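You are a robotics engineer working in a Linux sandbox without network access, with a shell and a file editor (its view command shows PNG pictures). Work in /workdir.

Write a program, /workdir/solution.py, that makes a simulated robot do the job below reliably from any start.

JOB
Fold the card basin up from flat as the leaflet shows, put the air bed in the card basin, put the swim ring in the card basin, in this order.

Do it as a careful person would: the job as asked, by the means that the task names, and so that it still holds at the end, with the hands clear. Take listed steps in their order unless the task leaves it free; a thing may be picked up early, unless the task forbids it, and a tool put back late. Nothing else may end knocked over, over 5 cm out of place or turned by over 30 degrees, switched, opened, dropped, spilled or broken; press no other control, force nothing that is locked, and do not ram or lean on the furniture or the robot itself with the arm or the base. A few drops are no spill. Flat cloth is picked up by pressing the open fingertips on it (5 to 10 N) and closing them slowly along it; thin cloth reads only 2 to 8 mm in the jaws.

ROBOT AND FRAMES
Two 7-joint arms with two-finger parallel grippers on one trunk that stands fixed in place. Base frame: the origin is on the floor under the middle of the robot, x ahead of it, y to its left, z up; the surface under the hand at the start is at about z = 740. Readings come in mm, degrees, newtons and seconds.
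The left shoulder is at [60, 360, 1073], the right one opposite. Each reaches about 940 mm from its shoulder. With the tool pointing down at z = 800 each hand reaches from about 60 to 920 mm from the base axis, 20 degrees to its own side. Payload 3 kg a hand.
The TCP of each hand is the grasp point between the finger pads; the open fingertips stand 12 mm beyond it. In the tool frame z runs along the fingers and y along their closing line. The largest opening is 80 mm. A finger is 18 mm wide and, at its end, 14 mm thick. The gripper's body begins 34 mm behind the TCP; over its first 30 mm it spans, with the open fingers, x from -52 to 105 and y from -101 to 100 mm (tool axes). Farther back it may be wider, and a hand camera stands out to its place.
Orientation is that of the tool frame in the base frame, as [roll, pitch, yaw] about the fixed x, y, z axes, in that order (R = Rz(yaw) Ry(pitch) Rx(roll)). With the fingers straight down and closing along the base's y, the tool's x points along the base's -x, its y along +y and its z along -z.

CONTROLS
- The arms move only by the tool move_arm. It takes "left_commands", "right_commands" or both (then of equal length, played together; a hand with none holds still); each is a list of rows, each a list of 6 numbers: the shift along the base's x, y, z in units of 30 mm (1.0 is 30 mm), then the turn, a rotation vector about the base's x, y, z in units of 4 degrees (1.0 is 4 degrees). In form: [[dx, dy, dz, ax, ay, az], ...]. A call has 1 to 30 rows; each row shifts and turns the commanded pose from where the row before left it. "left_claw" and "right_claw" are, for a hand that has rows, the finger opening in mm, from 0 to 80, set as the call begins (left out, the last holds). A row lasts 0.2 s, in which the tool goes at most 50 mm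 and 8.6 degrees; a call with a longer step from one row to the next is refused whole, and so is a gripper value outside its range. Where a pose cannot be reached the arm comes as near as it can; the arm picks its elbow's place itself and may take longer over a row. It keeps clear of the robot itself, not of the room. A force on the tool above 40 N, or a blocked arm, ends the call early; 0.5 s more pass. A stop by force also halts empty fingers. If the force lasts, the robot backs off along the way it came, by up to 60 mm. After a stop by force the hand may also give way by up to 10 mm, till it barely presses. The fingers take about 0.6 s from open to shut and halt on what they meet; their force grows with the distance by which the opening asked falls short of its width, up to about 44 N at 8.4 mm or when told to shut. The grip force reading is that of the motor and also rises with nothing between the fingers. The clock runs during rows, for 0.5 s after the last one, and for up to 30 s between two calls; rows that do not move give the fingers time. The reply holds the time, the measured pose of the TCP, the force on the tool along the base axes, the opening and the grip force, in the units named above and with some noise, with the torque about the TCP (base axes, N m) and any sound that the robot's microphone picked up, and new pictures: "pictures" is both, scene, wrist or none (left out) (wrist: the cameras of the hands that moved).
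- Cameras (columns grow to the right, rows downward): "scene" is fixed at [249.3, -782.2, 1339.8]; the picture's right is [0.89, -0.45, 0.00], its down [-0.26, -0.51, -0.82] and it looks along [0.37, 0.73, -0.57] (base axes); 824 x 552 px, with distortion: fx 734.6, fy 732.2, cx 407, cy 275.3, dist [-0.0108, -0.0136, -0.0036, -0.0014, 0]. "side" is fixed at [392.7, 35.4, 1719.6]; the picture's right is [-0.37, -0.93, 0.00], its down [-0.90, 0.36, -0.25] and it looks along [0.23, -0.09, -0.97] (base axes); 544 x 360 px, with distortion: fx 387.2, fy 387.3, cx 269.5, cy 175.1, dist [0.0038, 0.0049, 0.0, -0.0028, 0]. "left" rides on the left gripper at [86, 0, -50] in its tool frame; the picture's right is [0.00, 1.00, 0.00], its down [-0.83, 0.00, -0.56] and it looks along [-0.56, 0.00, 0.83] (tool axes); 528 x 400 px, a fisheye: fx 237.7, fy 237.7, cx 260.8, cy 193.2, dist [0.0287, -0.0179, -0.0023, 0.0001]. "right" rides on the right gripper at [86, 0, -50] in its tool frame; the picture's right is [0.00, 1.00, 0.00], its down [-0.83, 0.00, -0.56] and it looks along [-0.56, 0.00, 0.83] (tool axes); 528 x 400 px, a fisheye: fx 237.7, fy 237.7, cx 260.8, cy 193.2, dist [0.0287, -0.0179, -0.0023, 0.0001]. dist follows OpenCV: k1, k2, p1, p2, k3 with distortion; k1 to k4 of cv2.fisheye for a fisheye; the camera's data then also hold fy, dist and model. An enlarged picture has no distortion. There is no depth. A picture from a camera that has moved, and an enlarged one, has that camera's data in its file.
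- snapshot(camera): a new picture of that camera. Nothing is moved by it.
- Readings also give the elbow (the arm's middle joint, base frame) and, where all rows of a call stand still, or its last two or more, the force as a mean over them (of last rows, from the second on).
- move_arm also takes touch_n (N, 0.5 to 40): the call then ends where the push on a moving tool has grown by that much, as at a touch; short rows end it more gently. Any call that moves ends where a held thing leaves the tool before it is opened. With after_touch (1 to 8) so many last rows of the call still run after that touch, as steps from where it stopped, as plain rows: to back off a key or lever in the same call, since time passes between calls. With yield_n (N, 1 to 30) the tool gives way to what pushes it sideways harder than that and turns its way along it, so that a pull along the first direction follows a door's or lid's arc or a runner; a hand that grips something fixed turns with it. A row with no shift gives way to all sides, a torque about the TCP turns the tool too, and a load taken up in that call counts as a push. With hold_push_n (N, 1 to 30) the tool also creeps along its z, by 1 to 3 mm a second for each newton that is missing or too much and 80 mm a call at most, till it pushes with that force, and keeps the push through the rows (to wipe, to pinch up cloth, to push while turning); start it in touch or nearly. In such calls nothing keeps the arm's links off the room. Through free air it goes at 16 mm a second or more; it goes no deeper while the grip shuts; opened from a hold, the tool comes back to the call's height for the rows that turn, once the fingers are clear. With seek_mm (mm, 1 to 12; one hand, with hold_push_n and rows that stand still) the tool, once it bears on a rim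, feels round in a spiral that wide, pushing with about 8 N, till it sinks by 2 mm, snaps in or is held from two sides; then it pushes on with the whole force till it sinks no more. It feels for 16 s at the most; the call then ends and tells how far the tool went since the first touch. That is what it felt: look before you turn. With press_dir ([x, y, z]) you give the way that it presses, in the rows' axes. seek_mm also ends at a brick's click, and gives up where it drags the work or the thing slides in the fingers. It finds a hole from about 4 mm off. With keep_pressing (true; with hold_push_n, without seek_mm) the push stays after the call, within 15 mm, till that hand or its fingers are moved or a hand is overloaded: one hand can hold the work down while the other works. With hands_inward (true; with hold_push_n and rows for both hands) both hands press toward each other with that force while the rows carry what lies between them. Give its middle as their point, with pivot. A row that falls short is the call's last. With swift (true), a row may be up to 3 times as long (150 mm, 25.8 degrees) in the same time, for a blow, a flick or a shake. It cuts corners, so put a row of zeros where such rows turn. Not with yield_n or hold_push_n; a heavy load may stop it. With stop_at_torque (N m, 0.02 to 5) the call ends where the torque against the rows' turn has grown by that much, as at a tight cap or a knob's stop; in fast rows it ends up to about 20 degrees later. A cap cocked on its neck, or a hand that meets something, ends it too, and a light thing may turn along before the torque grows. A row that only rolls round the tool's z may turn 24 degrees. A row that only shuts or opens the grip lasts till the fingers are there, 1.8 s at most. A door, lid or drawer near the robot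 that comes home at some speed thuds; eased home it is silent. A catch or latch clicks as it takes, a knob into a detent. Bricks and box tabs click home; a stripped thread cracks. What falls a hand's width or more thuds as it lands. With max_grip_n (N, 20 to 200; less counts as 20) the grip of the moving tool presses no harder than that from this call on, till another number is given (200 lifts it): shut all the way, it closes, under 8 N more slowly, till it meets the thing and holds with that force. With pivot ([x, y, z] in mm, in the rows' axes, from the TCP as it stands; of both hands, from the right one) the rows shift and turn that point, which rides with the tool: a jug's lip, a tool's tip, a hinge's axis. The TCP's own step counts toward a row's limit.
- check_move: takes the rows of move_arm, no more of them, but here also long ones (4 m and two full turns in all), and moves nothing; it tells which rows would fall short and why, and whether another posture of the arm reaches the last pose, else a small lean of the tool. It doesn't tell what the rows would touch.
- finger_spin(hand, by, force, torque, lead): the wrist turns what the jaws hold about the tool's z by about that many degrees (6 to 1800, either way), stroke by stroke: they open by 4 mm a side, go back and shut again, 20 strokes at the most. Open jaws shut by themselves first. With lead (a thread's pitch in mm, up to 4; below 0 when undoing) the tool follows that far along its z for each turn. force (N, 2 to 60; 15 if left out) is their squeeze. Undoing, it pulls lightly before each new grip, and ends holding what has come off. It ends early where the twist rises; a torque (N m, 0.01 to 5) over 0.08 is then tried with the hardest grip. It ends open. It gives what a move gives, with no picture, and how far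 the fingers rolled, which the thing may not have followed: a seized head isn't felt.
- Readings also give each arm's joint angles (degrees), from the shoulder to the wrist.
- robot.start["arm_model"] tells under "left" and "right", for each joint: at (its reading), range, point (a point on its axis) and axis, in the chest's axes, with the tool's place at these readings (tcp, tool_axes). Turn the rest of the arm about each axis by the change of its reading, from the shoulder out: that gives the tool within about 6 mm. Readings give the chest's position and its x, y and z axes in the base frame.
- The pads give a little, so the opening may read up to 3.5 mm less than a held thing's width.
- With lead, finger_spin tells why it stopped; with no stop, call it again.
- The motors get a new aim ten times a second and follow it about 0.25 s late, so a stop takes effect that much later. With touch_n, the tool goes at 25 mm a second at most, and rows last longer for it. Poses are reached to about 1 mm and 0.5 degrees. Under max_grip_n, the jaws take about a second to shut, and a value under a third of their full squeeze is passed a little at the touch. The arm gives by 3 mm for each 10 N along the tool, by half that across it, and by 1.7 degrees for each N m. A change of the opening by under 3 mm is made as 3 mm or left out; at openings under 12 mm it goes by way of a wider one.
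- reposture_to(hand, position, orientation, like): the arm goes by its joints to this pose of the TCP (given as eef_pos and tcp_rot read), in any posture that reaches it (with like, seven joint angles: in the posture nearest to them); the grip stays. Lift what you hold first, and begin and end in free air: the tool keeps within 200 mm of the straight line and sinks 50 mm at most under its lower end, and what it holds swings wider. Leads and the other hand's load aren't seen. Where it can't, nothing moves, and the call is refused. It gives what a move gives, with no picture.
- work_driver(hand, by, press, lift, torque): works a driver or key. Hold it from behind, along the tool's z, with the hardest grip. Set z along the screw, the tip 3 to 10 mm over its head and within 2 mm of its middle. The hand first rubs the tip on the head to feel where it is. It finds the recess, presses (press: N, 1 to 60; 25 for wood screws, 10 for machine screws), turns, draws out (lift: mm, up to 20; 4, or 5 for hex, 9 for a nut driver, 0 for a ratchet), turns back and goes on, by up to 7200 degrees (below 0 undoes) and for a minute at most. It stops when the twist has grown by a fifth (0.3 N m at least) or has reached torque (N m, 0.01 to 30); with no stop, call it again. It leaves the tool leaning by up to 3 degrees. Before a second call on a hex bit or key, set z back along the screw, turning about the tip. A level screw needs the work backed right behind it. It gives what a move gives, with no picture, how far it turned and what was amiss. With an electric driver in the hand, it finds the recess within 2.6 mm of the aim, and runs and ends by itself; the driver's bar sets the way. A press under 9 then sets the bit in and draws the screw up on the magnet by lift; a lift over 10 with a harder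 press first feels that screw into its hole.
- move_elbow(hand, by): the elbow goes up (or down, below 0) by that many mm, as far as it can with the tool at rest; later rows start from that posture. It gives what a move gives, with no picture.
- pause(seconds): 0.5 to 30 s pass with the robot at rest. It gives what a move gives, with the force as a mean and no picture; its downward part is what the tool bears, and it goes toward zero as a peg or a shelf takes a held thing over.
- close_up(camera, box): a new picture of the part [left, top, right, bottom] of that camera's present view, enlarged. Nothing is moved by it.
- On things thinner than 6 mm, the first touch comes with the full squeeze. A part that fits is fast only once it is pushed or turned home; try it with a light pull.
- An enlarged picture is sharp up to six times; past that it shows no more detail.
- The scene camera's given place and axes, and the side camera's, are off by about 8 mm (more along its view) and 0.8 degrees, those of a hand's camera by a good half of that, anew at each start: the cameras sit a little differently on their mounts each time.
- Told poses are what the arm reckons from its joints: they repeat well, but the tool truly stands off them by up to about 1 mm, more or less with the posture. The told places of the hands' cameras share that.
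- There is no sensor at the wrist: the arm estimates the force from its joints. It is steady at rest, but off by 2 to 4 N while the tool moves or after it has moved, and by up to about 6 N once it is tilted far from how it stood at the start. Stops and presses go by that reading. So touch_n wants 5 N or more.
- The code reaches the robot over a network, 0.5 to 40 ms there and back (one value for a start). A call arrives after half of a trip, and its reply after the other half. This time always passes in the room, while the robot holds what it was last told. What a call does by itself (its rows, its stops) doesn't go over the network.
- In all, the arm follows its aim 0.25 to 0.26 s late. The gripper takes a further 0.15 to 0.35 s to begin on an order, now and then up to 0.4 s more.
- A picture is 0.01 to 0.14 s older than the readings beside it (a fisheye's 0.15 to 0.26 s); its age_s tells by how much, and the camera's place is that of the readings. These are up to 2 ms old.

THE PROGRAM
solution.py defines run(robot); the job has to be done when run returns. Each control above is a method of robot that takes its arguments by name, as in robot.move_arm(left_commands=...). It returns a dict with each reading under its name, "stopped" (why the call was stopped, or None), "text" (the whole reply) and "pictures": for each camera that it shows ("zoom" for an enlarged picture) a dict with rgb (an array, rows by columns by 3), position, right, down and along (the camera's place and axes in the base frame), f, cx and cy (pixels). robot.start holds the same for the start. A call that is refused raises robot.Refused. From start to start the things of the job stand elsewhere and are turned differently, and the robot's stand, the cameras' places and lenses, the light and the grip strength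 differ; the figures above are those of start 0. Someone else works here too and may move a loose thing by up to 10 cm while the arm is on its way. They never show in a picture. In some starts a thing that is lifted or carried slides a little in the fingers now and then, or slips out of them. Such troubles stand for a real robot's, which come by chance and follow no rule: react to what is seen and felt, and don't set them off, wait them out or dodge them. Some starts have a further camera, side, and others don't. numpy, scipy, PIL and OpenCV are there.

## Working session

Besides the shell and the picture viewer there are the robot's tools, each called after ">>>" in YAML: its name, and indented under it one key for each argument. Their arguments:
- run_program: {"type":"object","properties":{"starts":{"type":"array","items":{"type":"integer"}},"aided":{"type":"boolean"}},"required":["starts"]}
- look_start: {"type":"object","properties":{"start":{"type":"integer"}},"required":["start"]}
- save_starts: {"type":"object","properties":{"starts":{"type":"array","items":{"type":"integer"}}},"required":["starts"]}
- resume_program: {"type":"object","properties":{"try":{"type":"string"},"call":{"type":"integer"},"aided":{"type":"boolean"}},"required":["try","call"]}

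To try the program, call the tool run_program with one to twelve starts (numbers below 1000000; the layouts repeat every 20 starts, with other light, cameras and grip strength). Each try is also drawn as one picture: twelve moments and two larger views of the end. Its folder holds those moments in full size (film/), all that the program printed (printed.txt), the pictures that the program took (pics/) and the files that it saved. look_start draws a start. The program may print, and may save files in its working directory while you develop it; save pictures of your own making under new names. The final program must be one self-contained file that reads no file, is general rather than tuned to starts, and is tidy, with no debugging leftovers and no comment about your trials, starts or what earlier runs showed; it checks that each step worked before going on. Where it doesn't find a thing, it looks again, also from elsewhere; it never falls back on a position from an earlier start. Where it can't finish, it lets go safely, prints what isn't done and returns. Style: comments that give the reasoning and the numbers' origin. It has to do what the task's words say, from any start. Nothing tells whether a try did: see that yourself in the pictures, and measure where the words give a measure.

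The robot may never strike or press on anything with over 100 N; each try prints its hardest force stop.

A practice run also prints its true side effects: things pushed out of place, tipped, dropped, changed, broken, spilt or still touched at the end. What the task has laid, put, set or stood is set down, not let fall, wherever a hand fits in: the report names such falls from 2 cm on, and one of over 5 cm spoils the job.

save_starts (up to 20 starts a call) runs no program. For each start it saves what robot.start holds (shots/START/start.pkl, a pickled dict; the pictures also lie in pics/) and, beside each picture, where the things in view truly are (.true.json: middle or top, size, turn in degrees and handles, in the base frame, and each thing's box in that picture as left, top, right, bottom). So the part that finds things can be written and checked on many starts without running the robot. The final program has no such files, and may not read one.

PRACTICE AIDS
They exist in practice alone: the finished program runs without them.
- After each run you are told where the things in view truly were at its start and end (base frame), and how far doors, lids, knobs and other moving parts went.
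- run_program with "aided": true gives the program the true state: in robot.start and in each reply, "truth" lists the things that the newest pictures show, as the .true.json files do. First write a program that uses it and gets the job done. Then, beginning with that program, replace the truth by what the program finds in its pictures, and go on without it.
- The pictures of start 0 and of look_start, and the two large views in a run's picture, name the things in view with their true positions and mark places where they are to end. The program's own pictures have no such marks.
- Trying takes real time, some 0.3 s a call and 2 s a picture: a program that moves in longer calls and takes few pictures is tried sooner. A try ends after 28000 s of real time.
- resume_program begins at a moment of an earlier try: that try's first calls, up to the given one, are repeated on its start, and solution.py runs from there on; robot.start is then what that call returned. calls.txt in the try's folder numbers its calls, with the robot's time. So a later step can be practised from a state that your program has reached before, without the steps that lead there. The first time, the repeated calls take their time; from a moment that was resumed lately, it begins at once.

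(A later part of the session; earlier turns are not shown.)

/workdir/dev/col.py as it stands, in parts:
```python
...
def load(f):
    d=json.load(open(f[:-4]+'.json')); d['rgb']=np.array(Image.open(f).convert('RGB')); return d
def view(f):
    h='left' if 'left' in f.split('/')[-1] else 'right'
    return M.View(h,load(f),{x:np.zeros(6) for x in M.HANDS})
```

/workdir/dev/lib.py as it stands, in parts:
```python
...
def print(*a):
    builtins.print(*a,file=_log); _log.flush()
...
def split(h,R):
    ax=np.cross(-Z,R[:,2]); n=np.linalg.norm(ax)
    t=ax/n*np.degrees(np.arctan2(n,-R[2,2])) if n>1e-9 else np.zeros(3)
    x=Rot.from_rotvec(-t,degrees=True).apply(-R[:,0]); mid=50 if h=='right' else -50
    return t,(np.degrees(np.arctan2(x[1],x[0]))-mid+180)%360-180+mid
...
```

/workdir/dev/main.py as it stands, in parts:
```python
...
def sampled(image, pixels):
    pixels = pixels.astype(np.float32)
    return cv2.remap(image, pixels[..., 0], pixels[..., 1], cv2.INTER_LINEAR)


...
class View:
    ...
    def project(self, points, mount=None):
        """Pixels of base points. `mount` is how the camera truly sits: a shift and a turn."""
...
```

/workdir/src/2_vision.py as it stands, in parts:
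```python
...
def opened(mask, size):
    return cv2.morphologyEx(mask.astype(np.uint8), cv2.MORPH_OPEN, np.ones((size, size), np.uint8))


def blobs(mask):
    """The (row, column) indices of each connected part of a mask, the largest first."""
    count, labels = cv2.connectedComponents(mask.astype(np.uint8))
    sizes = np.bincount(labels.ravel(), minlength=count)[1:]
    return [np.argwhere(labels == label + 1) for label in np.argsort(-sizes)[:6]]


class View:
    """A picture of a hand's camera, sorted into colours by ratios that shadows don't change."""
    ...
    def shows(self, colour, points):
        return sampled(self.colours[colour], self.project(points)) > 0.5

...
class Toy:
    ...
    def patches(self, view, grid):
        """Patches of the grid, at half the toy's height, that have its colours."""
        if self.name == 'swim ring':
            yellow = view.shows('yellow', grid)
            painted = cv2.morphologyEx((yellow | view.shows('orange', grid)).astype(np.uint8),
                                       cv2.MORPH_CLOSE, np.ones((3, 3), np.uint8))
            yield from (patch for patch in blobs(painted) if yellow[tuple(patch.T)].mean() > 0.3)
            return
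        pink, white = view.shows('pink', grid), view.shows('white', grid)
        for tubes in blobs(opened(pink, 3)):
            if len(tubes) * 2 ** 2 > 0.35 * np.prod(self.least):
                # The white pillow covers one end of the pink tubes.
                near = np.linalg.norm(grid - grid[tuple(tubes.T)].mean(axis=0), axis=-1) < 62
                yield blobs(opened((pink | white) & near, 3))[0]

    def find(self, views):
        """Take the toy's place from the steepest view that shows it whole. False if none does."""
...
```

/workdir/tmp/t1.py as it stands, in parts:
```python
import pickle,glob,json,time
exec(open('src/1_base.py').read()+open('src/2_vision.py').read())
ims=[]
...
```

```bash
cd /workdir && cp -r src keep/src_087 && python3 - <<'E'
p='src/2_vision.py'; s=open(p).read()
s=s.replace('''def blobs(mask):''','''def closed(mask, size):
    return cv2.morphologyEx(mask.astype(np.uint8), cv2.MORPH_CLOSE, np.ones((size, size), np.uint8))


def blobs(mask):''',1)
s=s.replace('''            painted = cv2.morphologyEx((yellow | view.shows('orange', grid)).astype(np.uint8),
                                       cv2.MORPH_CLOSE, np.ones((3, 3), np.uint8))
''','''            painted = closed(yellow | view.shows('orange', grid), 3)
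''',1)
s=s.replace('''                # The white pillow covers one end of the pink tubes.
''','''                # The white pillow covers one end of the pink tubes; the blur between them is neither.
''',1)
s=s.replace("yield blobs(opened((pink | white) & near, 3))[0]","yield blobs(opened(closed((pink | white) & near, 3), 3))[0]",1)
open(p,'w').write(s)
E
./mk; cp keep/src_087/2_vision.py /tmp/old2.py; cat keep/src_087/[1-9]_*.py > dev/old_main.py
cat > dev/toycheck.py <<'E'
import sys,glob,numpy as np,json
sys.path.insert(0,'/workdir/dev'); import col, main as M, old_main as O
def res(Mod,f,name):
    h='left' if 'left' in f.split('/')[-1] else 'right'
    v=Mod.View(h,col.load(f),{x:np.zeros(6) for x in Mod.HANDS})
    out=[]
    for t in (Mod.Toy('air bed',40,82),Mod.Toy('swim ring',54,54)):
        out.append((t.place[:2].round(1),round(t.yaw%180)) if t.find([v]) else None)
    return out
for d in sys.argv[1:]:
    fs=sorted(glob.glob(d+'/pics/*_left.png')+glob.glob(d+'/pics/*_right.png'))
    n=np.zeros((2,2),int); diffs=[]
    for f in fs:
        a,b=res(O,f,0),res(M,f,0)
        for i in range(2):
            n[i,0]+=a[i] is not None; n[i,1]+=b[i] is not None
            if a[i] is not None and b[i] is not None:
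                dd=np.linalg.norm(a[i][0]-b[i][0])
                if dd>2: diffs.append((f.split('/')[-1],i,a[i],b[i]))
            elif a[i] is not None and b[i] is None: diffs.append((f.split('/')[-1],i,'LOST'))
    print(d,len(fs),'bed old/new',n[0],'ring',n[1],diffs)
E
python3 dev/toycheck.py runs/087_start203 runs/087_start217 $(ls -d runs/086_start* | head -6)
```

```text
runs/087_start203 68 bed old/new [ 1 16] ring [15 15] []
runs/087_start217 74 bed old/new [31 32] ring [24 24] []
runs/086_start43 67 bed old/new [14 14] ring [10 10] []
runs/086_start45 77 bed old/new [21 21] ring [10 10] []
runs/086_start54 75 bed old/new [11 11] ring [14 14] [('004_right.png', 0, (array([ 605., -419.]), 90), (array([ 602.9, -418.8]), 84))]
runs/086_start57 71 bed old/new [31 31] ring [24 24] []
runs/086_start59 62 bed old/new [27 27] ring [21 21] [('370_left.png', 0, (array([470., -33.]), 0), (array([469.9, -29.8]), 2))]
runs/086_start60 71 bed old/new [11 11] ring [13 13] []
```

>>> save_starts:
  starts: [1000,1001,1002,1003,1004,1005,1006,1007,1008,1009,1010,1011,1012,1013,1014,1015,1016,1017,1018,1019]

```text
shots/1000: start.pkl, pics/000_scene.true.json, pics/000_right.true.json, pics/000_left.true.json, pics/000_side.true.json
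shots/1001: start.pkl, pics/000_scene.true.json, pics/000_right.true.json, pics/000_left.true.json, pics/000_side.true.json
shots/1002: start.pkl, pics/000_scene.true.json, pics/000_right.true.json, pics/000_left.true.json, pics/000_side.true.json
shots/1003: start.pkl, pics/000_scene.true.json, pics/000_right.true.json, pics/000_left.true.json, pics/000_side.true.json
shots/1004: start.pkl, pics/000_scene.true.json, pics/000_right.true.json, pics/000_left.true.json, pics/000_side.true.json
shots/1005: start.pkl, pics/000_scene.true.json, pics/000_right.true.json, pics/000_left.true.json, pics/000_side.true.json
shots/1006: start.pkl, pics/000_scene.true.json, pics/000_right.true.json, pics/000_left.true.json, pics/000_side.true.json
shots/1007: start.pkl, pics/000_scene.true.json, pics/000_right.true.json, pics/000_left.true.json, pics/000_side.true.json
shots/1008: start.pkl, pics/000_scene.true.json, pics/000_right.true.json, pics/000_left.true.json, pics/000_side.true.json
shots/1009: start.pkl, pics/000_scene.true.json, pics/000_right.true.json, pics/000_left.true.json, pics/000_side.true.json
shots/1010: start.pkl, pics/000_scene.true.json, pics/000_right.true.json, pics/000_left.true.json, pics/000_side.true.json
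shots/1011: start.pkl, pics/000_scene.true.json, pics/000_right.true.json, pics/000_left.true.json, pics/000_side.true.json
shots/1012: start.pkl, pics/000_scene.true.json, pics/000_right.true.json, pics/000_left.true.json, pics/000_side.true.json
shots/1013: start.pkl, pics/000_scene.true.json, pics/000_right.true.json, pics/000_left.true.json, pics/000_side.true.json
shots/1014: start.pkl, pics/000_scene.true.json, pics/000_right.true.json, pics/000_left.true.json, pics/000_side.true.json
shots/1015: start.pkl, pics/000_scene.true.json, pics/000_right.true.json, pics/000_left.true.json, pics/000_side.true.json
shots/1016: start.pkl, pics/000_scene.true.json, pics/000_right.true.json, pics/000_left.true.json, pics/000_side.true.json
shots/1017: start.pkl, pics/000_scene.true.json, pics/000_right.true.json, pics/000_left.true.json, pics/000_side.true.json
shots/1018: start.pkl, pics/000_scene.true.json, pics/000_right.true.json, pics/000_left.true.json, pics/000_side.true.json
shots/1019: start.pkl, pics/000_scene.true.json, pics/000_right.true.json, pics/000_left.true.json, pics/000_side.true.json
```

```bash
cd /workdir && grep -n "closed" src/2_vision.py && ls shots | tr '\n' ' ' && cat shots/1000/pics/000_left.true.json | head -60
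```

```text
12:def closed(mask, size):
242:            painted = closed(yellow | view.shows('orange', grid), 3)
250:                yield blobs(opened(closed((pink | white) & near, 3), 3))[0]
0 1 10 1000 1001 1002 1003 1004 1005 1006 1007 1008 1009 1010 1011 1012 1013 1014 1015 1016 1017 1018 1019 11 12 13 14 15 16 17 18 19 2 3 4 5 6 7 8 9 {"time_s": 0.0, "things": [{"name": "card basin", "centre": [687.0, -103.0, 741.0], "size": [201.0, 137.0, 2.0], "yaw": -135.0, "tilt": 0, "foot_top_z": [740.0, 742.0], "box": [80, 91, 204, 221]}, {"name": "air bed", "centre": [637.0, -419.0, 749.0], "size": [40.0, 82.0, 18.0], "yaw": 126.0, "tilt": 0, "foot_top_z": [740.0, 758.0], "box": [8, 134, 37, 176]}, {"name": "card basin", "top": [690.0, -106.0, 742.0], "size": [162.0, 111.0], "yaw": -135.0}, {"name": "swim ring", "centre": [621.0, 143.0, 749.0], "size": [54.0, 54.0, 18.0], "yaw": -82.0, "tilt": 0, "foot_top_z": [740.0, 758.0], "box": [261, 108, 298, 145]}, {"name": "card basin right inner wall", "centre": [562.0, -226.0, 741.0], "handles": [[551.0, -237.0, 741.0]], "moves": "turns", "axis": [-0.7, 0.71, 0.0], "pivot": [578.0, -210.0, 741.0], "now": 0.0, "shut_open": [90.0, 0.0], "box": [47, 66, 91, 145]}, {"name": "card basin right wall top", "centre": [580.0, -208.0, 741.0], "moves": "turns", "axis": [-0.7, 0.71, 0.0], "pivot": [582.0, -207.0, 741.0], "now": 0.0, "shut_open": [90.0, 0.0], "box": [63, 85, 89, 144]}, {"name": "card basin right back ear", "centre": [659.0, -258.0, 741.0], "handles": [[637.0, -273.0, 741.0]], "moves": "turns", "axis": [-0.7, 0.71, 0.0], "pivot": [682.0, -238.0, 741.0], "now": 0.0, "shut_open": [90.0, 0.0], "box": [55, 138, 83, 176]}, {"name": "card basin right outer wall", "centre": [598.0, -190.0, 741.0], "moves": "turns", "axis": [-0.7, 0.71,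 0.0], "pivot": [615.0, -174.0, 741.0], "now": 0.0, "shut_open": [90.0, 0.0], "box": [63, 80, 112, 160]}, {"name": "card basin right front ear", "centre": [532.0, -129.0, 741.0], "handles": [[516.0, -150.0, 741.0]], "moves": "turns", "axis": [-0.7, 0.71, 0.0], "pivot": [552.0, -106.0, 741.0], "now": 0.0, "shut_open": [90.0, 0.0], "box": [79, 57, 127, 109]}, {"name": "card basin left front ear", "centre": [715.0, 52.0, 741.0], "handles": [[736.0, 67.0, 741.0]], "moves": "turns", "axis": [0.7, -0.71, 0.0], "pivot": [692.0, 32.0, 741.0], "now": 0.0, "shut_open": [90.0, 0.0], "box": [201, 160, 240, 198]}, {"name": "card basin front wall", "centre": [622.0, -37.0, 741.0], "moves": "turns", "axis": [0.71, 0.7, 0.0], "pivot": [639.0, -54.0, 741.0], "now": 0.0, "shut_open": [90.0, 0.0], "box": [103, 67, 222, 180]}, {"name": "card basin back wall", "centre": [752.0, -169.0, 741.0], "moves": "turns", "axis": [-0.71, -0.7, 0.0], "pivot": [735.0, -152.0, 741.0], "now": -0.0, "shut_open": [90.0, 0.0], "box": [76, 154, 160, 232]}, {"name": "card basin left outer wall", "centre": [776.0, -16.0, 741.0], "moves": "turns", "axis": [0.7, -0.71, 0.0], "pivot": [759.0, -32.0, 741.0], "now": 0.0, "shut_open": [90.0, 0.0], "box": [160, 178, 222, 235]}, {"name": "card basin left wall top", "centre": [794.0, 3.0, 741.0], "moves": "turns", "axis": [0.7, -0.71, 0.0], "pivot": [792.0, 1.0, 741.0], "now": 0.0, "shut_open": [90.0, 0.0], "box": [181, 196, 224, 235]}, {"name": "card basin left inner wall", "centre": [812.0, 20.0, 741.0], "handles": [[823.0, 31.0, 741.0]], "moves": "turns", "axis": [0.7, -0.71, 0.0], "pivot": [796.0, 4.0, 741.0], "now": 0.0, "shut_open": [90.0, 0.0], "box": [182, 197, 242, 246]}, {"name": "card basin left back ear", "centre": [842.0, -77.0, 741.0], "handles": [[858.0, -56.0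, 741.0]], "moves": "turns", "axis": [0.7, -0.71, 0.0], "pivot": [822.0, -100.0, 741.0], "now": 0.0, "shut_open": [90.0, 0.0], "box": [150, 220, 184, 244]}]}
```

```bash
cd /workdir && cat > dev/colstat.py <<'E'
import sys,glob,numpy as np,json,cv2,os
sys.path.insert(0,'/workdir/dev'); import col, main as M
def ratios(f,view):
    rgb=cv2.GaussianBlur(col.load(f)['rgb'].astype(np.float32),(0,0),0.8)
    r,g,b=np.moveaxis(rgb+1,-1,0); lit=rgb.max(-1)>25
    table=lit&(r>1.35*b)&(r>g)&(r<1.6*g)&(g<2.2*b)
    rg,gb=np.median((r/g)[table]),np.median((g/b)[table])
    r,b=r*1.23/rg,b*gb/1.44
    return r,g,b,rg,gb,np.median(g[table]),table.sum()
for d in sorted(sys.argv[1:],key=lambda s:int(s.split('/')[-1])):
    for h in M.HANDS:
        f=f'{d}/pics/000_{h}.png'; v=col.view(f)
        T=json.load(open(f[:-4]+'.true.json'))['things']
        r,g,b,rg,gb,gm,n=ratios(f,v)
        line=f'{d.split("/")[-1]:>5} {h[0]} wood r/g {rg:.2f} g/b {gb:.2f} g {gm:3.0f} |'
        card=v.colours['card']>0
        card=cv2.erode(card.astype(np.uint8),np.ones((7,7),np.uint8))>0
        if card.sum()>200: line+=f' card g/r {np.median((g/r)[card]):.2f} b/r {np.median((b/r)[card]):.2f} g {np.median(g[card]):3.0f}|'
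        for t in T:
            if t['name'] in('air bed','swim ring') and 'centre' in t:
                toy=M.Toy(t['name'],*((40,82) if t['name']=='air bed' else (54,54)))
                c=np.array(t['centre']); sl=np.linalg.norm(v.place[:2]-c[:2])/(v.place[2]-740)
                bx=t['box']
                if sl<1.3 and bx[0]>3 and bx[2]<524 and bx[1]>3 and bx[3]<250:
                    ok=toy.find([v])
                    line+=f" {t['name'][-4:]} sl {sl:.1f} "+(f'{np.linalg.norm(toy.place[:2]-c[:2]):.0f}' if ok else 'MISS')
        print(line)
E
python3 dev/colstat.py shots/10??
```

```text
 1000 l wood r/g 1.31 g/b 1.47 g 132 | card g/r 1.36 b/r 1.40 g 169| ring sl 0.3 4
 1000 r wood r/g 1.22 g/b 1.43 g 167 | card g/r 1.34 b/r 1.37 g 187|  bed sl 0.7 10
 1001 l wood r/g 1.13 g/b 1.30 g 145 | card g/r 1.42 b/r 1.45 g 146| ring sl 0.4 2
 1001 r wood r/g 1.21 g/b 1.36 g 142 | card g/r 1.42 b/r 1.45 g 156|  bed sl 0.3 9
 1002 l wood r/g 1.21 g/b 1.42 g 167 | card g/r 1.36 b/r 1.37 g 184| ring sl 0.8 6
 1002 r wood r/g 1.18 g/b 1.42 g 149 | card g/r 1.39 b/r 1.41 g 167|  bed sl 0.6 4
 1003 l wood r/g 1.28 g/b 1.48 g 145 | card g/r 1.37 b/r 1.40 g 169| ring sl 0.5 8
 1003 r wood r/g 1.25 g/b 1.50 g 147 | card g/r 1.38 b/r 1.42 g 175|  bed sl 0.7 3
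 1004 l wood r/g 1.22 g/b 1.44 g 162 | card g/r 1.38 b/r 1.42 g 162| ring sl 0.4 2
 1004 r wood r/g 1.21 g/b 1.43 g 168 | card g/r 1.38 b/r 1.42 g 168|  bed sl 0.3 4
 1005 l wood r/g 1.22 g/b 1.46 g 149 | card g/r 1.37 b/r 1.40 g 174| ring sl 0.4 3
 1005 r wood r/g 1.25 g/b 1.52 g 146 | card g/r 1.39 b/r 1.44 g 181|  bed sl 0.4 5
 1006 l wood r/g 1.17 g/b 1.36 g 174 | card g/r 1.36 b/r 1.35 g 176| ring sl 0.3 3
 1006 r wood r/g 1.15 g/b 1.35 g 157 | card g/r 1.38 b/r 1.38 g 178|
 1007 l wood r/g 1.19 g/b 1.49 g 198 | card g/r 1.32 b/r 1.32 g 198| ring sl 0.4 1
 1007 r wood r/g 1.22 g/b 1.47 g 167 | card g/r 1.32 b/r 1.32 g 163|  bed sl 0.3 7
 1008 l wood r/g 1.22 g/b 1.36 g 183 | card g/r 1.34 b/r 1.32 g 185| ring sl 0.6 6
 1008 r wood r/g 1.18 g/b 1.34 g 175 | card g/r 1.33 b/r 1.31 g 171|  bed sl 0.6 7
 1009 l wood r/g 1.18 g/b 1.40 g 184 | card g/r 1.25 b/r 1.24 g 223| ring sl 0.7 5
 1009 r wood r/g 1.22 g/b 1.40 g 167 | card g/r 1.27 b/r 1.25 g 204|  bed sl 0.5 7
 1010 l wood r/g 1.23 g/b 1.40 g 163 | card g/r 1.36 b/r 1.37 g 190| ring sl 0.1 9
 1010 r wood r/g 1.22 g/b 1.40 g 152 | card g/r 1.36 b/r 1.37 g 175|  bed sl 0.7 3
 1011 l wood r/g 1.25 g/b 1.47 g 146 | card g/r 1.40 b/r 1.43 g 154| ring sl 0.1 3Traceback (most recent call last):
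  File "/workdir/dev/colstat.py", line 23, in <module>
    bx=t['box']
       ~^^^^^^^
KeyError: 'box'
```

```bash
cd /workdir && sed -i "s/ and 'centre' in t:/ and 'centre' in t and 'box' in t:/" dev/colstat.py && python3 dev/colstat.py shots/101[1-9] shots/? shots/1? | awk '{print}' | cut -c1-110
```

```text
    0 l wood r/g 1.26 g/b 1.43 g 133 | card g/r 1.39 b/r 1.42 g 163| ring sl 0.3 3
    0 r wood r/g 1.20 g/b 1.39 g 145 | card g/r 1.39 b/r 1.41 g 168|  bed sl 0.6 5 ring sl 1.3 8
    1 l wood r/g 1.22 g/b 1.42 g 169 | card g/r 1.39 b/r 1.41 g 161| ring sl 0.5 4
    1 r wood r/g 1.21 g/b 1.46 g 155 | card g/r 1.40 b/r 1.41 g 144|  bed sl 0.4 4
    2 l wood r/g 1.15 g/b 1.33 g 170 | card g/r 1.35 b/r 1.35 g 180| ring sl 0.7 6
    2 r wood r/g 1.22 g/b 1.40 g 158 | card g/r 1.34 b/r 1.36 g 178|
    3 l wood r/g 1.25 g/b 1.34 g 143 | card g/r 1.39 b/r 1.39 g 168| ring sl 0.2 6
    3 r wood r/g 1.30 g/b 1.35 g 133 | card g/r 1.40 b/r 1.42 g 138|  bed sl 0.6 6
    4 l wood r/g 1.25 g/b 1.39 g 149 | card g/r 1.38 b/r 1.41 g 161| ring sl 0.6 1
    4 r wood r/g 1.22 g/b 1.37 g 146 | card g/r 1.38 b/r 1.39 g 143|  bed sl 0.3 4
    5 l wood r/g 1.21 g/b 1.49 g 150 | card g/r 1.36 b/r 1.39 g 171| ring sl 0.3 3
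    5 r wood r/g 1.23 g/b 1.46 g 157 | card g/r 1.36 b/r 1.39 g 189|  bed sl 0.4 3
    6 l wood r/g 1.30 g/b 1.47 g 146 | card g/r 1.37 b/r 1.40 g 144| ring sl 0.7 7
    6 r wood r/g 1.23 g/b 1.45 g 191 | card g/r 1.37 b/r 1.39 g 186|  bed sl 0.2 4
    7 l wood r/g 1.15 g/b 1.31 g 175 | card g/r 1.33 b/r 1.31 g 188| ring sl 0.3 6
    7 r wood r/g 1.17 g/b 1.31 g 150 | card g/r 1.36 b/r 1.34 g 172|  bed sl 0.7 5
    8 l wood r/g 1.26 g/b 1.48 g 138 | card g/r 1.40 b/r 1.45 g 155| ring sl 0.4 4
    8 r wood r/g 1.24 g/b 1.48 g 129 | card g/r 1.41 b/r 1.48 g 156|
    9 l wood r/g 1.26 g/b 1.50 g 147 | card g/r 1.39 b/r 1.44 g 163| ring sl 0.8 6
    9 r wood r/g 1.25 g/b 1.52 g 123 | card g/r 1.41 b/r 1.50 g 148|  bed sl 0.1 5
   10 l wood r/g 1.19 g/b 1.28 g 170 | card g/r 1.31 b/r 1.27 g 181| ring sl 0.5 6
   10 r wood r/g 1.16 g/b 1.29 g 170 | card g/r 1.30 b/r 1.25 g 180|  bed sl 0.5 3 ring sl 1.2 1
   11 l wood r/g 1.27 g/b 1.37 g 163 | card g/r 1.39 b/r 1.42 g 166| ring sl 0.2 10
   11 r wood r/g 1.35 g/b 1.46 g 118 | card g/r 1.43 b/r 1.51 g 142|
   12 l wood r/g 1.26 g/b 1.46 g 164 | card g/r 1.33 b/r 1.37 g 176| ring sl 0.6 2
   12 r wood r/g 1.29 g/b 1.46 g 162 | card g/r 1.35 b/r 1.40 g 185|  bed sl 0.6 1
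   13 l wood r/g 1.28 g/b 1.46 g 131 | card g/r 1.41 b/r 1.47 g 151| ring sl 0.3 5
   13 r wood r/g 1.29 g/b 1.46 g 117 | card g/r 1.41 b/r 1.48 g 139|  bed sl 0.7 6
   14 l wood r/g 1.22 g/b 1.45 g 150 | card g/r 1.32 b/r 1.35 g 176| ring sl 0.8 5
   14 r wood r/g 1.28 g/b 1.50 g 161 | card g/r 1.32 b/r 1.35 g 189|  bed sl 0.5 6
   15 l wood r/g 1.21 g/b 1.44 g 154 | card g/r 1.31 b/r 1.33 g 187|
   15 r wood r/g 1.13 g/b 1.37 g 179 | card g/r 1.33 b/r 1.32 g 184|  bed sl 0.4 4
   16 l wood r/g 1.28 g/b 1.48 g 149 | card g/r 1.40 b/r 1.44 g 172| ring sl 0.2 5
   16 r wood r/g 1.25 g/b 1.50 g 146 | card g/r 1.40 b/r 1.46 g 171|  bed sl 0.3 7
   17 l wood r/g 1.20 g/b 1.40 g 164 | card g/r 1.39 b/r 1.41 g 159| ring sl 0.5 4
   17 r wood r/g 1.24 g/b 1.42 g 152 | card g/r 1.39 b/r 1.41 g 132|  bed sl 0.6 0
   18 l wood r/g 1.21 g/b 1.39 g 156 | card g/r 1.39 b/r 1.42 g 154| ring sl 0.2 6
   18 r wood r/g 1.25 g/b 1.44 g 150 | card g/r 1.40 b/r 1.43 g 146|  bed sl 0.4 2
   19 l wood r/g 1.17 g/b 1.38 g 177 | card g/r 1.34 b/r 1.34 g 184| ring sl 0.8 2
   19 r wood r/g 1.20 g/b 1.41 g 155 | card g/r 1.38 b/r 1.39 g 169|  bed sl 0.5 3
 1011 l wood r/g 1.25 g/b 1.47 g 146 | card g/r 1.40 b/r 1.43 g 154| ring sl 0.1 3
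 1011 r wood r/g 1.25 g/b 1.46 g 148 | card g/r 1.41 b/r 1.47 g 167|
 1012 l wood r/g 1.30 g/b 1.55 g 169 | card g/r 1.31 b/r 1.34 g 200| ring sl 0.9 5
 1012 r wood r/g 1.28 g/b 1.55 g 149 | card g/r 1.33 b/r 1.38 g 182|
 1013 l wood r/g 1.18 g/b 1.36 g 191 | card g/r 1.29 b/r 1.28 g 206| ring sl 0.5 13
 1013 r wood r/g 1.24 g/b 1.21 g 161 |
 1014 l wood r/g 1.24 g/b 1.42 g 166 | card g/r 1.34 b/r 1.34 g 198| ring sl 0.4 6
 1014 r wood r/g 1.20 g/b 1.42 g 180 | card g/r 1.36 b/r 1.33 g 177|  bed sl 0.4 5
 1015 l wood r/g 1.32 g/b 1.50 g 157 | card g/r 1.34 b/r 1.35 g 167| ring sl 0.3 9
 1015 r wood r/g 1.29 g/b 1.49 g 140 | card g/r 1.37 b/r 1.42 g 148|  bed sl 0.3 2
 1016 l wood r/g 1.18 g/b 1.35 g 166 | card g/r 1.38 b/r 1.39 g 169|  bed sl 1.3 11 ring sl 0.5 4
 1016 r wood r/g 1.23 g/b 1.38 g 151 | card g/r 1.40 b/r 1.44 g 166|
 1017 l wood r/g 1.18 g/b 1.37 g 178 | card g/r 1.36 b/r 1.36 g 180| ring sl 0.6 1
 1017 r wood r/g 1.23 g/b 1.42 g 133 | card g/r 1.39 b/r 1.41 g 173|  bed sl 0.3 7
 1018 l wood r/g 1.25 g/b 1.43 g 126 | card g/r 1.42 b/r 1.46 g 128| ring sl 0.4 1
 1018 r wood r/g 1.31 g/b 1.47 g 137 | card g/r 1.41 b/r 1.45 g 146|  bed sl 0.1 5
 1019 l wood r/g 1.23 g/b 1.41 g 179 | card g/r 1.37 b/r 1.39 g 183| ring sl 0.4 6
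 1019 r wood r/g 1.23 g/b 1.41 g 154 | card g/r 1.39 b/r 1.41 g 155|  bed sl 0.4 7
```

```bash
cd /workdir && cat > dev/masks.py <<'E'
import sys,numpy as np,cv2
sys.path.insert(0,'/workdir/dev'); import col, main as M
from PIL import Image
rows=[]
for f in sys.argv[2:]:
    v=col.view(f); rgb=col.load(f)['rgb']; m=np.zeros_like(rgb)
    for k,c in (('bare',(60,60,60)),('wood',(150,100,50)),('white',(255,255,255)),('card',(0,200,200)),('yellow',(255,255,0)),('orange',(255,100,0)),('pink',(255,0,200))):
        m[v.colours[k]>0]=c
    rows.append(np.hstack([rgb,m]))
Image.fromarray(np.vstack(rows)).save(sys.argv[1])
E
python3 dev/masks.py /tmp/m.png shots/1009/pics/000_left.png shots/1013/pics/000_left.png shots/1013/pics/000_right.png
```

```text
(no output)
```

View /tmp/m.png

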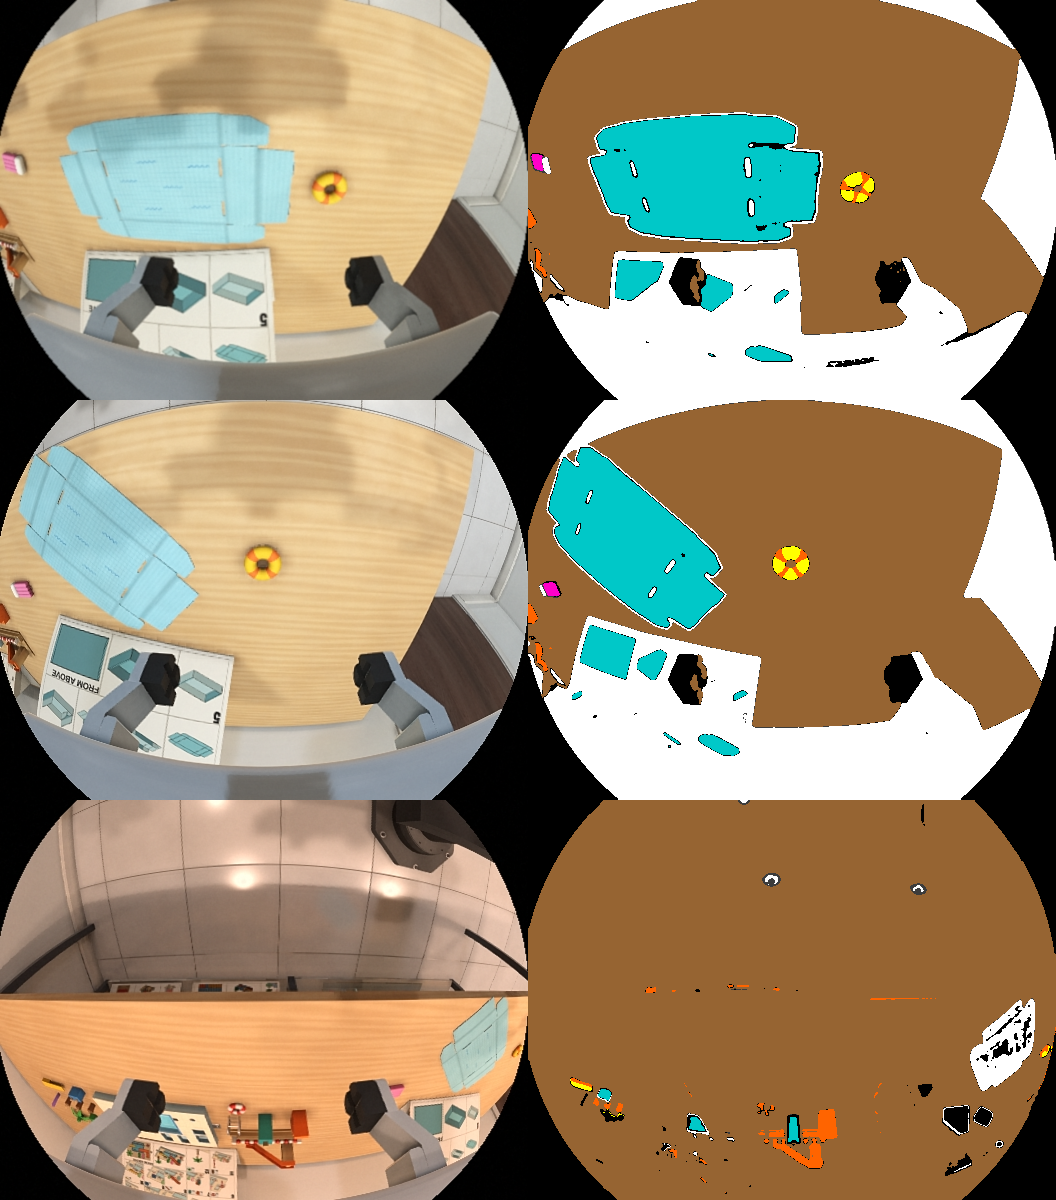

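>>> save_starts:
  starts: [1020,1021,1022,1023,1024,1025,1026,1027,1028,1029,1030,1031,1032,1033,1034,1035,1036,1037,1038,1039]

```text
shots/1020: start.pkl, pics/000_scene.true.json, pics/000_right.true.json, pics/000_left.true.json, pics/000_side.true.json
shots/1021: start.pkl, pics/000_scene.true.json, pics/000_right.true.json, pics/000_left.true.json, pics/000_side.true.json
shots/1022: start.pkl, pics/000_scene.true.json, pics/000_right.true.json, pics/000_left.true.json, pics/000_side.true.json
shots/1023: start.pkl, pics/000_scene.true.json, pics/000_right.true.json, pics/000_left.true.json, pics/000_side.true.json
shots/1024: start.pkl, pics/000_scene.true.json, pics/000_right.true.json, pics/000_left.true.json, pics/000_side.true.json
shots/1025: start.pkl, pics/000_scene.true.json, pics/000_right.true.json, pics/000_left.true.json, pics/000_side.true.json
shots/1026: start.pkl, pics/000_scene.true.json, pics/000_right.true.json, pics/000_left.true.json, pics/000_side.true.json
shots/1027: start.pkl, pics/000_scene.true.json, pics/000_right.true.json, pics/000_left.true.json, pics/000_side.true.json
shots/1028: start.pkl, pics/000_scene.true.json, pics/000_right.true.json, pics/000_left.true.json, pics/000_side.true.json
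shots/1029: start.pkl, pics/000_scene.true.json, pics/000_right.true.json, pics/000_left.true.json, pics/000_side.true.json
shots/1030: start.pkl, pics/000_scene.true.json, pics/000_right.true.json, pics/000_left.true.json, pics/000_side.true.json
shots/1031: start.pkl, pics/000_scene.true.json, pics/000_right.true.json, pics/000_left.true.json, pics/000_side.true.json
shots/1032: start.pkl, pics/000_scene.true.json, pics/000_right.true.json, pics/000_left.true.json, pics/000_side.true.json
shots/1033: start.pkl, pics/000_scene.true.json, pics/000_right.true.json, pics/000_left.true.json, pics/000_side.true.json
shots/1034: start.pkl, pics/000_scene.true.json, pics/000_right.true.json, pics/000_left.true.json, pics/000_side.true.json
shots/1035: start.pkl, pics/000_scene.true.json, pics/000_right.true.json, pics/000_left.true.json, pics/000_side.true.json
shots/1036: start.pkl, pics/000_scene.true.json, pics/000_right.true.json, pics/000_left.true.json, pics/000_side.true.json
shots/1037: start.pkl, pics/000_scene.true.json, pics/000_right.true.json, pics/000_left.true.json, pics/000_side.true.json
shots/1038: start.pkl, pics/000_scene.true.json, pics/000_right.true.json, pics/000_left.true.json, pics/000_side.true.json
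shots/1039: start.pkl, pics/000_scene.true.json, pics/000_right.true.json, pics/000_left.true.json, pics/000_side.true.json
```

>>> save_starts:
  starts: [1040,1041,1042,1043,1044,1045,1046,1047,1048,1049,1050,1051,1052,1053,1054,1055,1056,1057,1058,1059]

```text
shots/1040: start.pkl, pics/000_scene.true.json, pics/000_right.true.json, pics/000_left.true.json, pics/000_side.true.json
shots/1041: start.pkl, pics/000_scene.true.json, pics/000_right.true.json, pics/000_left.true.json, pics/000_side.true.json
shots/1042: start.pkl, pics/000_scene.true.json, pics/000_right.true.json, pics/000_left.true.json, pics/000_side.true.json
shots/1043: start.pkl, pics/000_scene.true.json, pics/000_right.true.json, pics/000_left.true.json, pics/000_side.true.json
shots/1044: start.pkl, pics/000_scene.true.json, pics/000_right.true.json, pics/000_left.true.json, pics/000_side.true.json
shots/1045: start.pkl, pics/000_scene.true.json, pics/000_right.true.json, pics/000_left.true.json, pics/000_side.true.json
shots/1046: start.pkl, pics/000_scene.true.json, pics/000_right.true.json, pics/000_left.true.json, pics/000_side.true.json
shots/1047: start.pkl, pics/000_scene.true.json, pics/000_right.true.json, pics/000_left.true.json, pics/000_side.true.json
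shots/1048: start.pkl, pics/000_scene.true.json, pics/000_right.true.json, pics/000_left.true.json, pics/000_side.true.json
shots/1049: start.pkl, pics/000_scene.true.json, pics/000_right.true.json, pics/000_left.true.json, pics/000_side.true.json
shots/1050: start.pkl, pics/000_scene.true.json, pics/000_right.true.json, pics/000_left.true.json, pics/000_side.true.json
shots/1051: start.pkl, pics/000_scene.true.json, pics/000_right.true.json, pics/000_left.true.json, pics/000_side.true.json
shots/1052: start.pkl, pics/000_scene.true.json, pics/000_right.true.json, pics/000_left.true.json, pics/000_side.true.json
shots/1053: start.pkl, pics/000_scene.true.json, pics/000_right.true.json, pics/000_left.true.json, pics/000_side.true.json
shots/1054: start.pkl, pics/000_scene.true.json, pics/000_right.true.json, pics/000_left.true.json, pics/000_side.true.json
shots/1055: start.pkl, pics/000_scene.true.json, pics/000_right.true.json, pics/000_left.true.json, pics/000_side.true.json
shots/1056: start.pkl, pics/000_scene.true.json, pics/000_right.true.json, pics/000_left.true.json, pics/000_side.true.json
shots/1057: start.pkl, pics/000_scene.true.json, pics/000_right.true.json, pics/000_left.true.json, pics/000_side.true.json
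shots/1058: start.pkl, pics/000_scene.true.json, pics/000_right.true.json, pics/000_left.true.json, pics/000_side.true.json
shots/1059: start.pkl, pics/000_scene.true.json, pics/000_right.true.json, pics/000_left.true.json, pics/000_side.true.json
```

>>> save_starts:
  starts: [1060,1061,1062,1063,1064,1065,1066,1067,1068,1069,1070,1071,1072,1073,1074,1075,1076,1077,1078,1079]

```text
shots/1060: start.pkl, pics/000_scene.true.json, pics/000_right.true.json, pics/000_left.true.json, pics/000_side.true.json
shots/1061: start.pkl, pics/000_scene.true.json, pics/000_right.true.json, pics/000_left.true.json, pics/000_side.true.json
shots/1062: start.pkl, pics/000_scene.true.json, pics/000_right.true.json, pics/000_left.true.json, pics/000_side.true.json
shots/1063: start.pkl, pics/000_scene.true.json, pics/000_right.true.json, pics/000_left.true.json, pics/000_side.true.json
shots/1064: start.pkl, pics/000_scene.true.json, pics/000_right.true.json, pics/000_left.true.json, pics/000_side.true.json
shots/1065: start.pkl, pics/000_scene.true.json, pics/000_right.true.json, pics/000_left.true.json, pics/000_side.true.json
shots/1066: start.pkl, pics/000_scene.true.json, pics/000_right.true.json, pics/000_left.true.json, pics/000_side.true.json
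shots/1067: start.pkl, pics/000_scene.true.json, pics/000_right.true.json, pics/000_left.true.json, pics/000_side.true.json
shots/1068: start.pkl, pics/000_scene.true.json, pics/000_right.true.json, pics/000_left.true.json, pics/000_side.true.json
shots/1069: start.pkl, pics/000_scene.true.json, pics/000_right.true.json, pics/000_left.true.json, pics/000_side.true.json
shots/1070: start.pkl, pics/000_scene.true.json, pics/000_right.true.json, pics/000_left.true.json, pics/000_side.true.json
shots/1071: start.pkl, pics/000_scene.true.json, pics/000_right.true.json, pics/000_left.true.json, pics/000_side.true.json
shots/1072: start.pkl, pics/000_scene.true.json, pics/000_right.true.json, pics/000_left.true.json, pics/000_side.true.json
shots/1073: start.pkl, pics/000_scene.true.json, pics/000_right.true.json, pics/000_left.true.json, pics/000_side.true.json
shots/1074: start.pkl, pics/000_scene.true.json, pics/000_right.true.json, pics/000_left.true.json, pics/000_side.true.json
shots/1075: start.pkl, pics/000_scene.true.json, pics/000_right.true.json, pics/000_left.true.json, pics/000_side.true.json
shots/1076: start.pkl, pics/000_scene.true.json, pics/000_right.true.json, pics/000_left.true.json, pics/000_side.true.json
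shots/1077: start.pkl, pics/000_scene.true.json, pics/000_right.true.json, pics/000_left.true.json, pics/000_side.true.json
shots/1078: start.pkl, pics/000_scene.true.json, pics/000_right.true.json, pics/000_left.true.json, pics/000_side.true.json
shots/1079: start.pkl, pics/000_scene.true.json, pics/000_right.true.json, pics/000_left.true.json, pics/000_side.true.json
```

```bash
cd /workdir && cat > dev/caststat.py <<'E'
import sys,glob,numpy as np,json,cv2,os
sys.path.insert(0,'/workdir/dev'); import col, main as M
rows=[]
for d in sorted(glob.glob('shots/*'),key=lambda s:int(s.split('/')[-1])):
    for h in M.HANDS:
        f=f'{d}/pics/000_{h}.png'; v=col.view(f)
        T=json.load(open(f[:-4]+'.true.json'))['things']
        rgb=cv2.GaussianBlur(col.load(f)['rgb'].astype(np.float32),(0,0),0.8)+1
        grip=np.median(rgb[372:392,150:380].reshape(-1,3),axis=0)
        # table sample points: a strip on the table
        xs,ys=np.meshgrid(np.arange(400.,560,4),np.arange(-450.,450,4)); P=np.stack([xs,ys,np.full(xs.shape,740.)],-1)
        px=v.project(P); ok=(px[...,1]<250)&(px[...,1]>5)&(np.hypot(px[...,0]-261,px[...,1]-193)<230)
        s=M.sampled(rgb,px)[ok]; s=s[s[:,0]>s[:,2]]
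        wood=np.median(s,axis=0)
        c=[t for t in T if t['name']=='card basin' and 'centre' in t]
        card=np.full(3,np.nan); frac=np.nan
        if c:
            c=c[0]; a=np.radians(c['yaw']); uu,vv=np.meshgrid(np.arange(-150.,150,3),np.arange(-50.,50,3))
            P=np.stack([c['centre'][0]+uu*np.cos(a)-vv*np.sin(a),c['centre'][1]+uu*np.sin(a)+vv*np.cos(a),np.full(uu.shape,742.)],-1)
            px=v.project(P); ok=(px[...,1]<250)&(px[...,1]>5)&(np.hypot(px[...,0]-261,px[...,1]-193)<250)
            if ok.sum()>200:
                card=np.median(M.sampled(rgb,px)[ok],axis=0); frac=v.shows('card',P)[ok].mean()
        mean=rgb[rgb.max(-1)>25].mean(0)
        rows.append((d.split('/')[-1],h[0],grip,wood,card,frac,mean))
import pickle; pickle.dump(rows,open('/tmp/cast.pkl','wb'))
def show(r):
    n,h,g,w,c,fr,m=r
    print(f'{n:>5} {h} grip {g[0]/g[1]:.2f} {g[2]/g[1]:.2f} {g[1]:3.0f} | wood {w[0]/w[1]:.2f} {w[1]/w[2]:.2f} {w[1]:3.0f} | card {c[1]/c[0]:.2f} {c[2]/c[0]:.2f} {c[1]:3.0f} frac {fr:.2f} | mean {m[0]/m[1]:.2f} {m[2]/m[1]:.2f} {m[1]:3.0f}')
for name,key in (('card frac',lambda r:np.nan_to_num(r[5],nan=9)),('warm grip',lambda r:-r[2][0]/r[2][2]),('cold wood',lambda r:r[3][0]/r[3][2]),('bright',lambda r:-np.nan_to_num(r[4][1])),('dark',lambda r:r[3][1])):
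    print(name); [show(r) for r in sorted(rows,key=key)[:8]]
E
python3 dev/caststat.py
```

```text
card frac
 1013 r grip 1.24 0.82 180 | wood 1.39 1.53 178 | card 1.14 1.07 200 frac 0.00 | mean 1.26 0.79 145
 1055 r grip 1.00 1.00 195 | wood 1.07 1.40 238 | card 1.31 1.31 244 frac 0.00 | mean 1.02 0.83 220
 1062 r grip 1.01 0.98 170 | wood 1.23 1.41 195 | card 1.23 1.20 230 frac 0.66 | mean 1.10 0.81 194
 1040 r grip 1.00 0.94 224 | wood 1.15 1.34 199 | card 1.33 1.35 251 frac 0.75 | mean 1.04 0.84 198
 1027 r grip 1.03 0.97 215 | wood 1.18 1.32 208 | card 1.33 1.40 224 frac 0.92 | mean 1.07 0.86 193
 1042 r grip 0.97 1.02 146 | wood 1.19 1.41 174 | card 1.28 1.29 197 frac 0.95 | mean 1.07 0.85 162
 1042 l grip 0.98 0.96 148 | wood 1.21 1.52 168 | card 1.26 1.18 193 frac 0.95 | mean 1.11 0.76 162
 1009 r grip 1.06 0.92 172 | wood 1.21 1.38 165 | card 1.27 1.29 210 frac 0.95 | mean 1.10 0.84 159
warm grip
 1013 r grip 1.24 0.82 180 | wood 1.39 1.53 178 | card 1.14 1.07 200 frac 0.00 | mean 1.26 0.79 145
 1066 r grip 1.18 0.87  83 | wood 1.30 1.43 142 | card 1.29 1.30 140 frac 0.98 | mean 1.16 0.81 135
 1011 l grip 1.11 0.83  99 | wood 1.26 1.50 130 | card 1.36 1.37 164 frac 0.99 | mean 1.10 0.81 134
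 1007 l grip 1.07 0.82 140 | wood 1.19 1.48 188 | card 1.36 1.32 199 frac 0.97 | mean 1.09 0.77 179
 1031 l grip 1.13 0.87 112 | wood 1.27 1.43 149 | card 1.32 1.36 199 frac 0.99 | mean 1.10 0.85 151
 1026 l grip 1.14 0.88  91 | wood 1.29 1.41 129 | card 1.34 1.41 143 frac 0.99 | mean 1.12 0.84 125
 1046 l grip 1.13 0.88 146 | wood 1.30 1.48 145 | card 1.26 1.22 159 frac 0.97 | mean 1.18 0.78 136
   11 r grip 1.15 0.90  91 | wood 1.33 1.45 112 | card 1.30 1.35 147 frac 0.99 | mean 1.14 0.85 123
cold wood
 1034 l grip 0.93 1.04 189 | wood 1.08 1.23 177 | card 1.54 1.79 180 frac 0.99 | mean 0.98 0.94 164
 1069 r grip 0.95 0.95 107 | wood 1.07 1.30 182 | card 1.59 1.76 178 frac 0.99 | mean 0.96 0.88 166
 1058 r grip 1.01 0.98 145 | wood 1.13 1.24 185 | card 1.49 1.70 154 frac 0.98 | mean 1.02 0.91 165
 1001 l grip 0.89 1.07 111 | wood 1.13 1.29 145 | card 1.54 1.75 145 frac 0.99 | mean 0.98 0.91 133
 1033 r grip 0.93 1.06 140 | wood 1.15 1.27 169 | card 1.45 1.59 186 frac 0.98 | mean 1.02 0.90 163
 1034 r grip 0.92 1.05 134 | wood 1.15 1.27 157 | card 1.47 1.64 175 frac 0.99 | mean 1.00 0.94 141
    2 l grip 0.94 1.01 157 | wood 1.13 1.31 172 | card 1.44 1.56 183 frac 0.97 | mean 1.02 0.90 159
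    7 l grip 1.01 0.96 110 | wood 1.14 1.30 175 | card 1.44 1.57 188 frac 0.98 | mean 1.03 0.88 159
bright
 1040 r grip 1.00 0.94 224 | wood 1.15 1.34 199 | card 1.33 1.35 251 frac 0.75 | mean 1.04 0.84 198
 1055 r grip 1.00 1.00 195 | wood 1.07 1.40 238 | card 1.31 1.31 244 frac 0.00 | mean 1.02 0.83 220
 1062 r grip 1.01 0.98 170 | wood 1.23 1.41 195 | card 1.23 1.20 230 frac 0.66 | mean 1.10 0.81 194
 1009 l grip 1.04 0.92 114 | wood 1.20 1.42 174 | card 1.30 1.32 226 frac 0.95 | mean 1.06 0.84 172
 1027 r grip 1.03 0.97 215 | wood 1.18 1.32 208 | card 1.33 1.40 224 frac 0.92 | mean 1.07 0.86 193
 1065 r grip 1.03 0.99 171 | wood 1.24 1.36 191 | card 1.26 1.28 224 frac 0.96 | mean 1.11 0.82 188
 1068 l grip 0.96 1.02 177 | wood 1.14 1.33 215 | card 1.37 1.43 222 frac 0.96 | mean 1.04 0.87 196
 1028 l grip 0.92 1.02 131 | wood 1.18 1.33 174 | card 1.41 1.49 221 frac 0.98 | mean 1.02 0.88 166
dark
   11 r grip 1.15 0.90  91 | wood 1.33 1.45 112 | card 1.30 1.35 147 frac 0.99 | mean 1.14 0.85 123
 1063 r grip 1.00 1.03  80 | wood 1.23 1.39 113 | card 1.42 1.50 113 frac 0.98 | mean 1.08 0.85 107
 1023 r grip 1.03 0.95 140 | wood 1.21 1.38 113 | card 1.43 1.52 114 frac 0.98 | mean 1.08 0.85 112
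   13 r grip 0.99 1.04 111 | wood 1.17 1.39 118 | card 1.34 1.38 142 frac 0.98 | mean 1.10 0.85 117
 1018 l grip 0.99 1.00 110 | wood 1.26 1.44 118 | card 1.39 1.45 127 frac 0.99 | mean 1.10 0.83 118
 1017 r grip 1.01 0.91 111 | wood 1.22 1.42 119 | card 1.38 1.43 179 frac 0.98 | mean 1.06 0.85 139
 1071 r grip 1.08 0.88  97 | wood 1.24 1.42 120 | card 1.38 1.44 164 frac 0.98 | mean 1.07 0.85 131
 1070 l grip 1.08 0.93 139 | wood 1.29 1.41 121 | card 1.31 1.36 166 frac 0.98 | mean 1.14 0.83 123
```

```bash
cd /workdir && python3 dev/masks.py /tmp/m.png shots/1055/pics/000_right.png shots/1062/pics/000_right.png shots/1040/pics/000_right.png; cat shots/1055/pics/000_right.json
```

```text
{"position": [456.7, -286.4, 1106.5], "right": [-0.0006, 1.0, -0.0003], "down": [0.8272, 0.0007, 0.5618], "along": [0.5618, 0.0, -0.8273], "f": 237.7, "cx": 260.8, "cy": 193.2, "fy": 237.7, "dist": [0.0287, -0.0179, -0.0023, 0.0001], "model": "fisheye", "age_s": 0.195}
```

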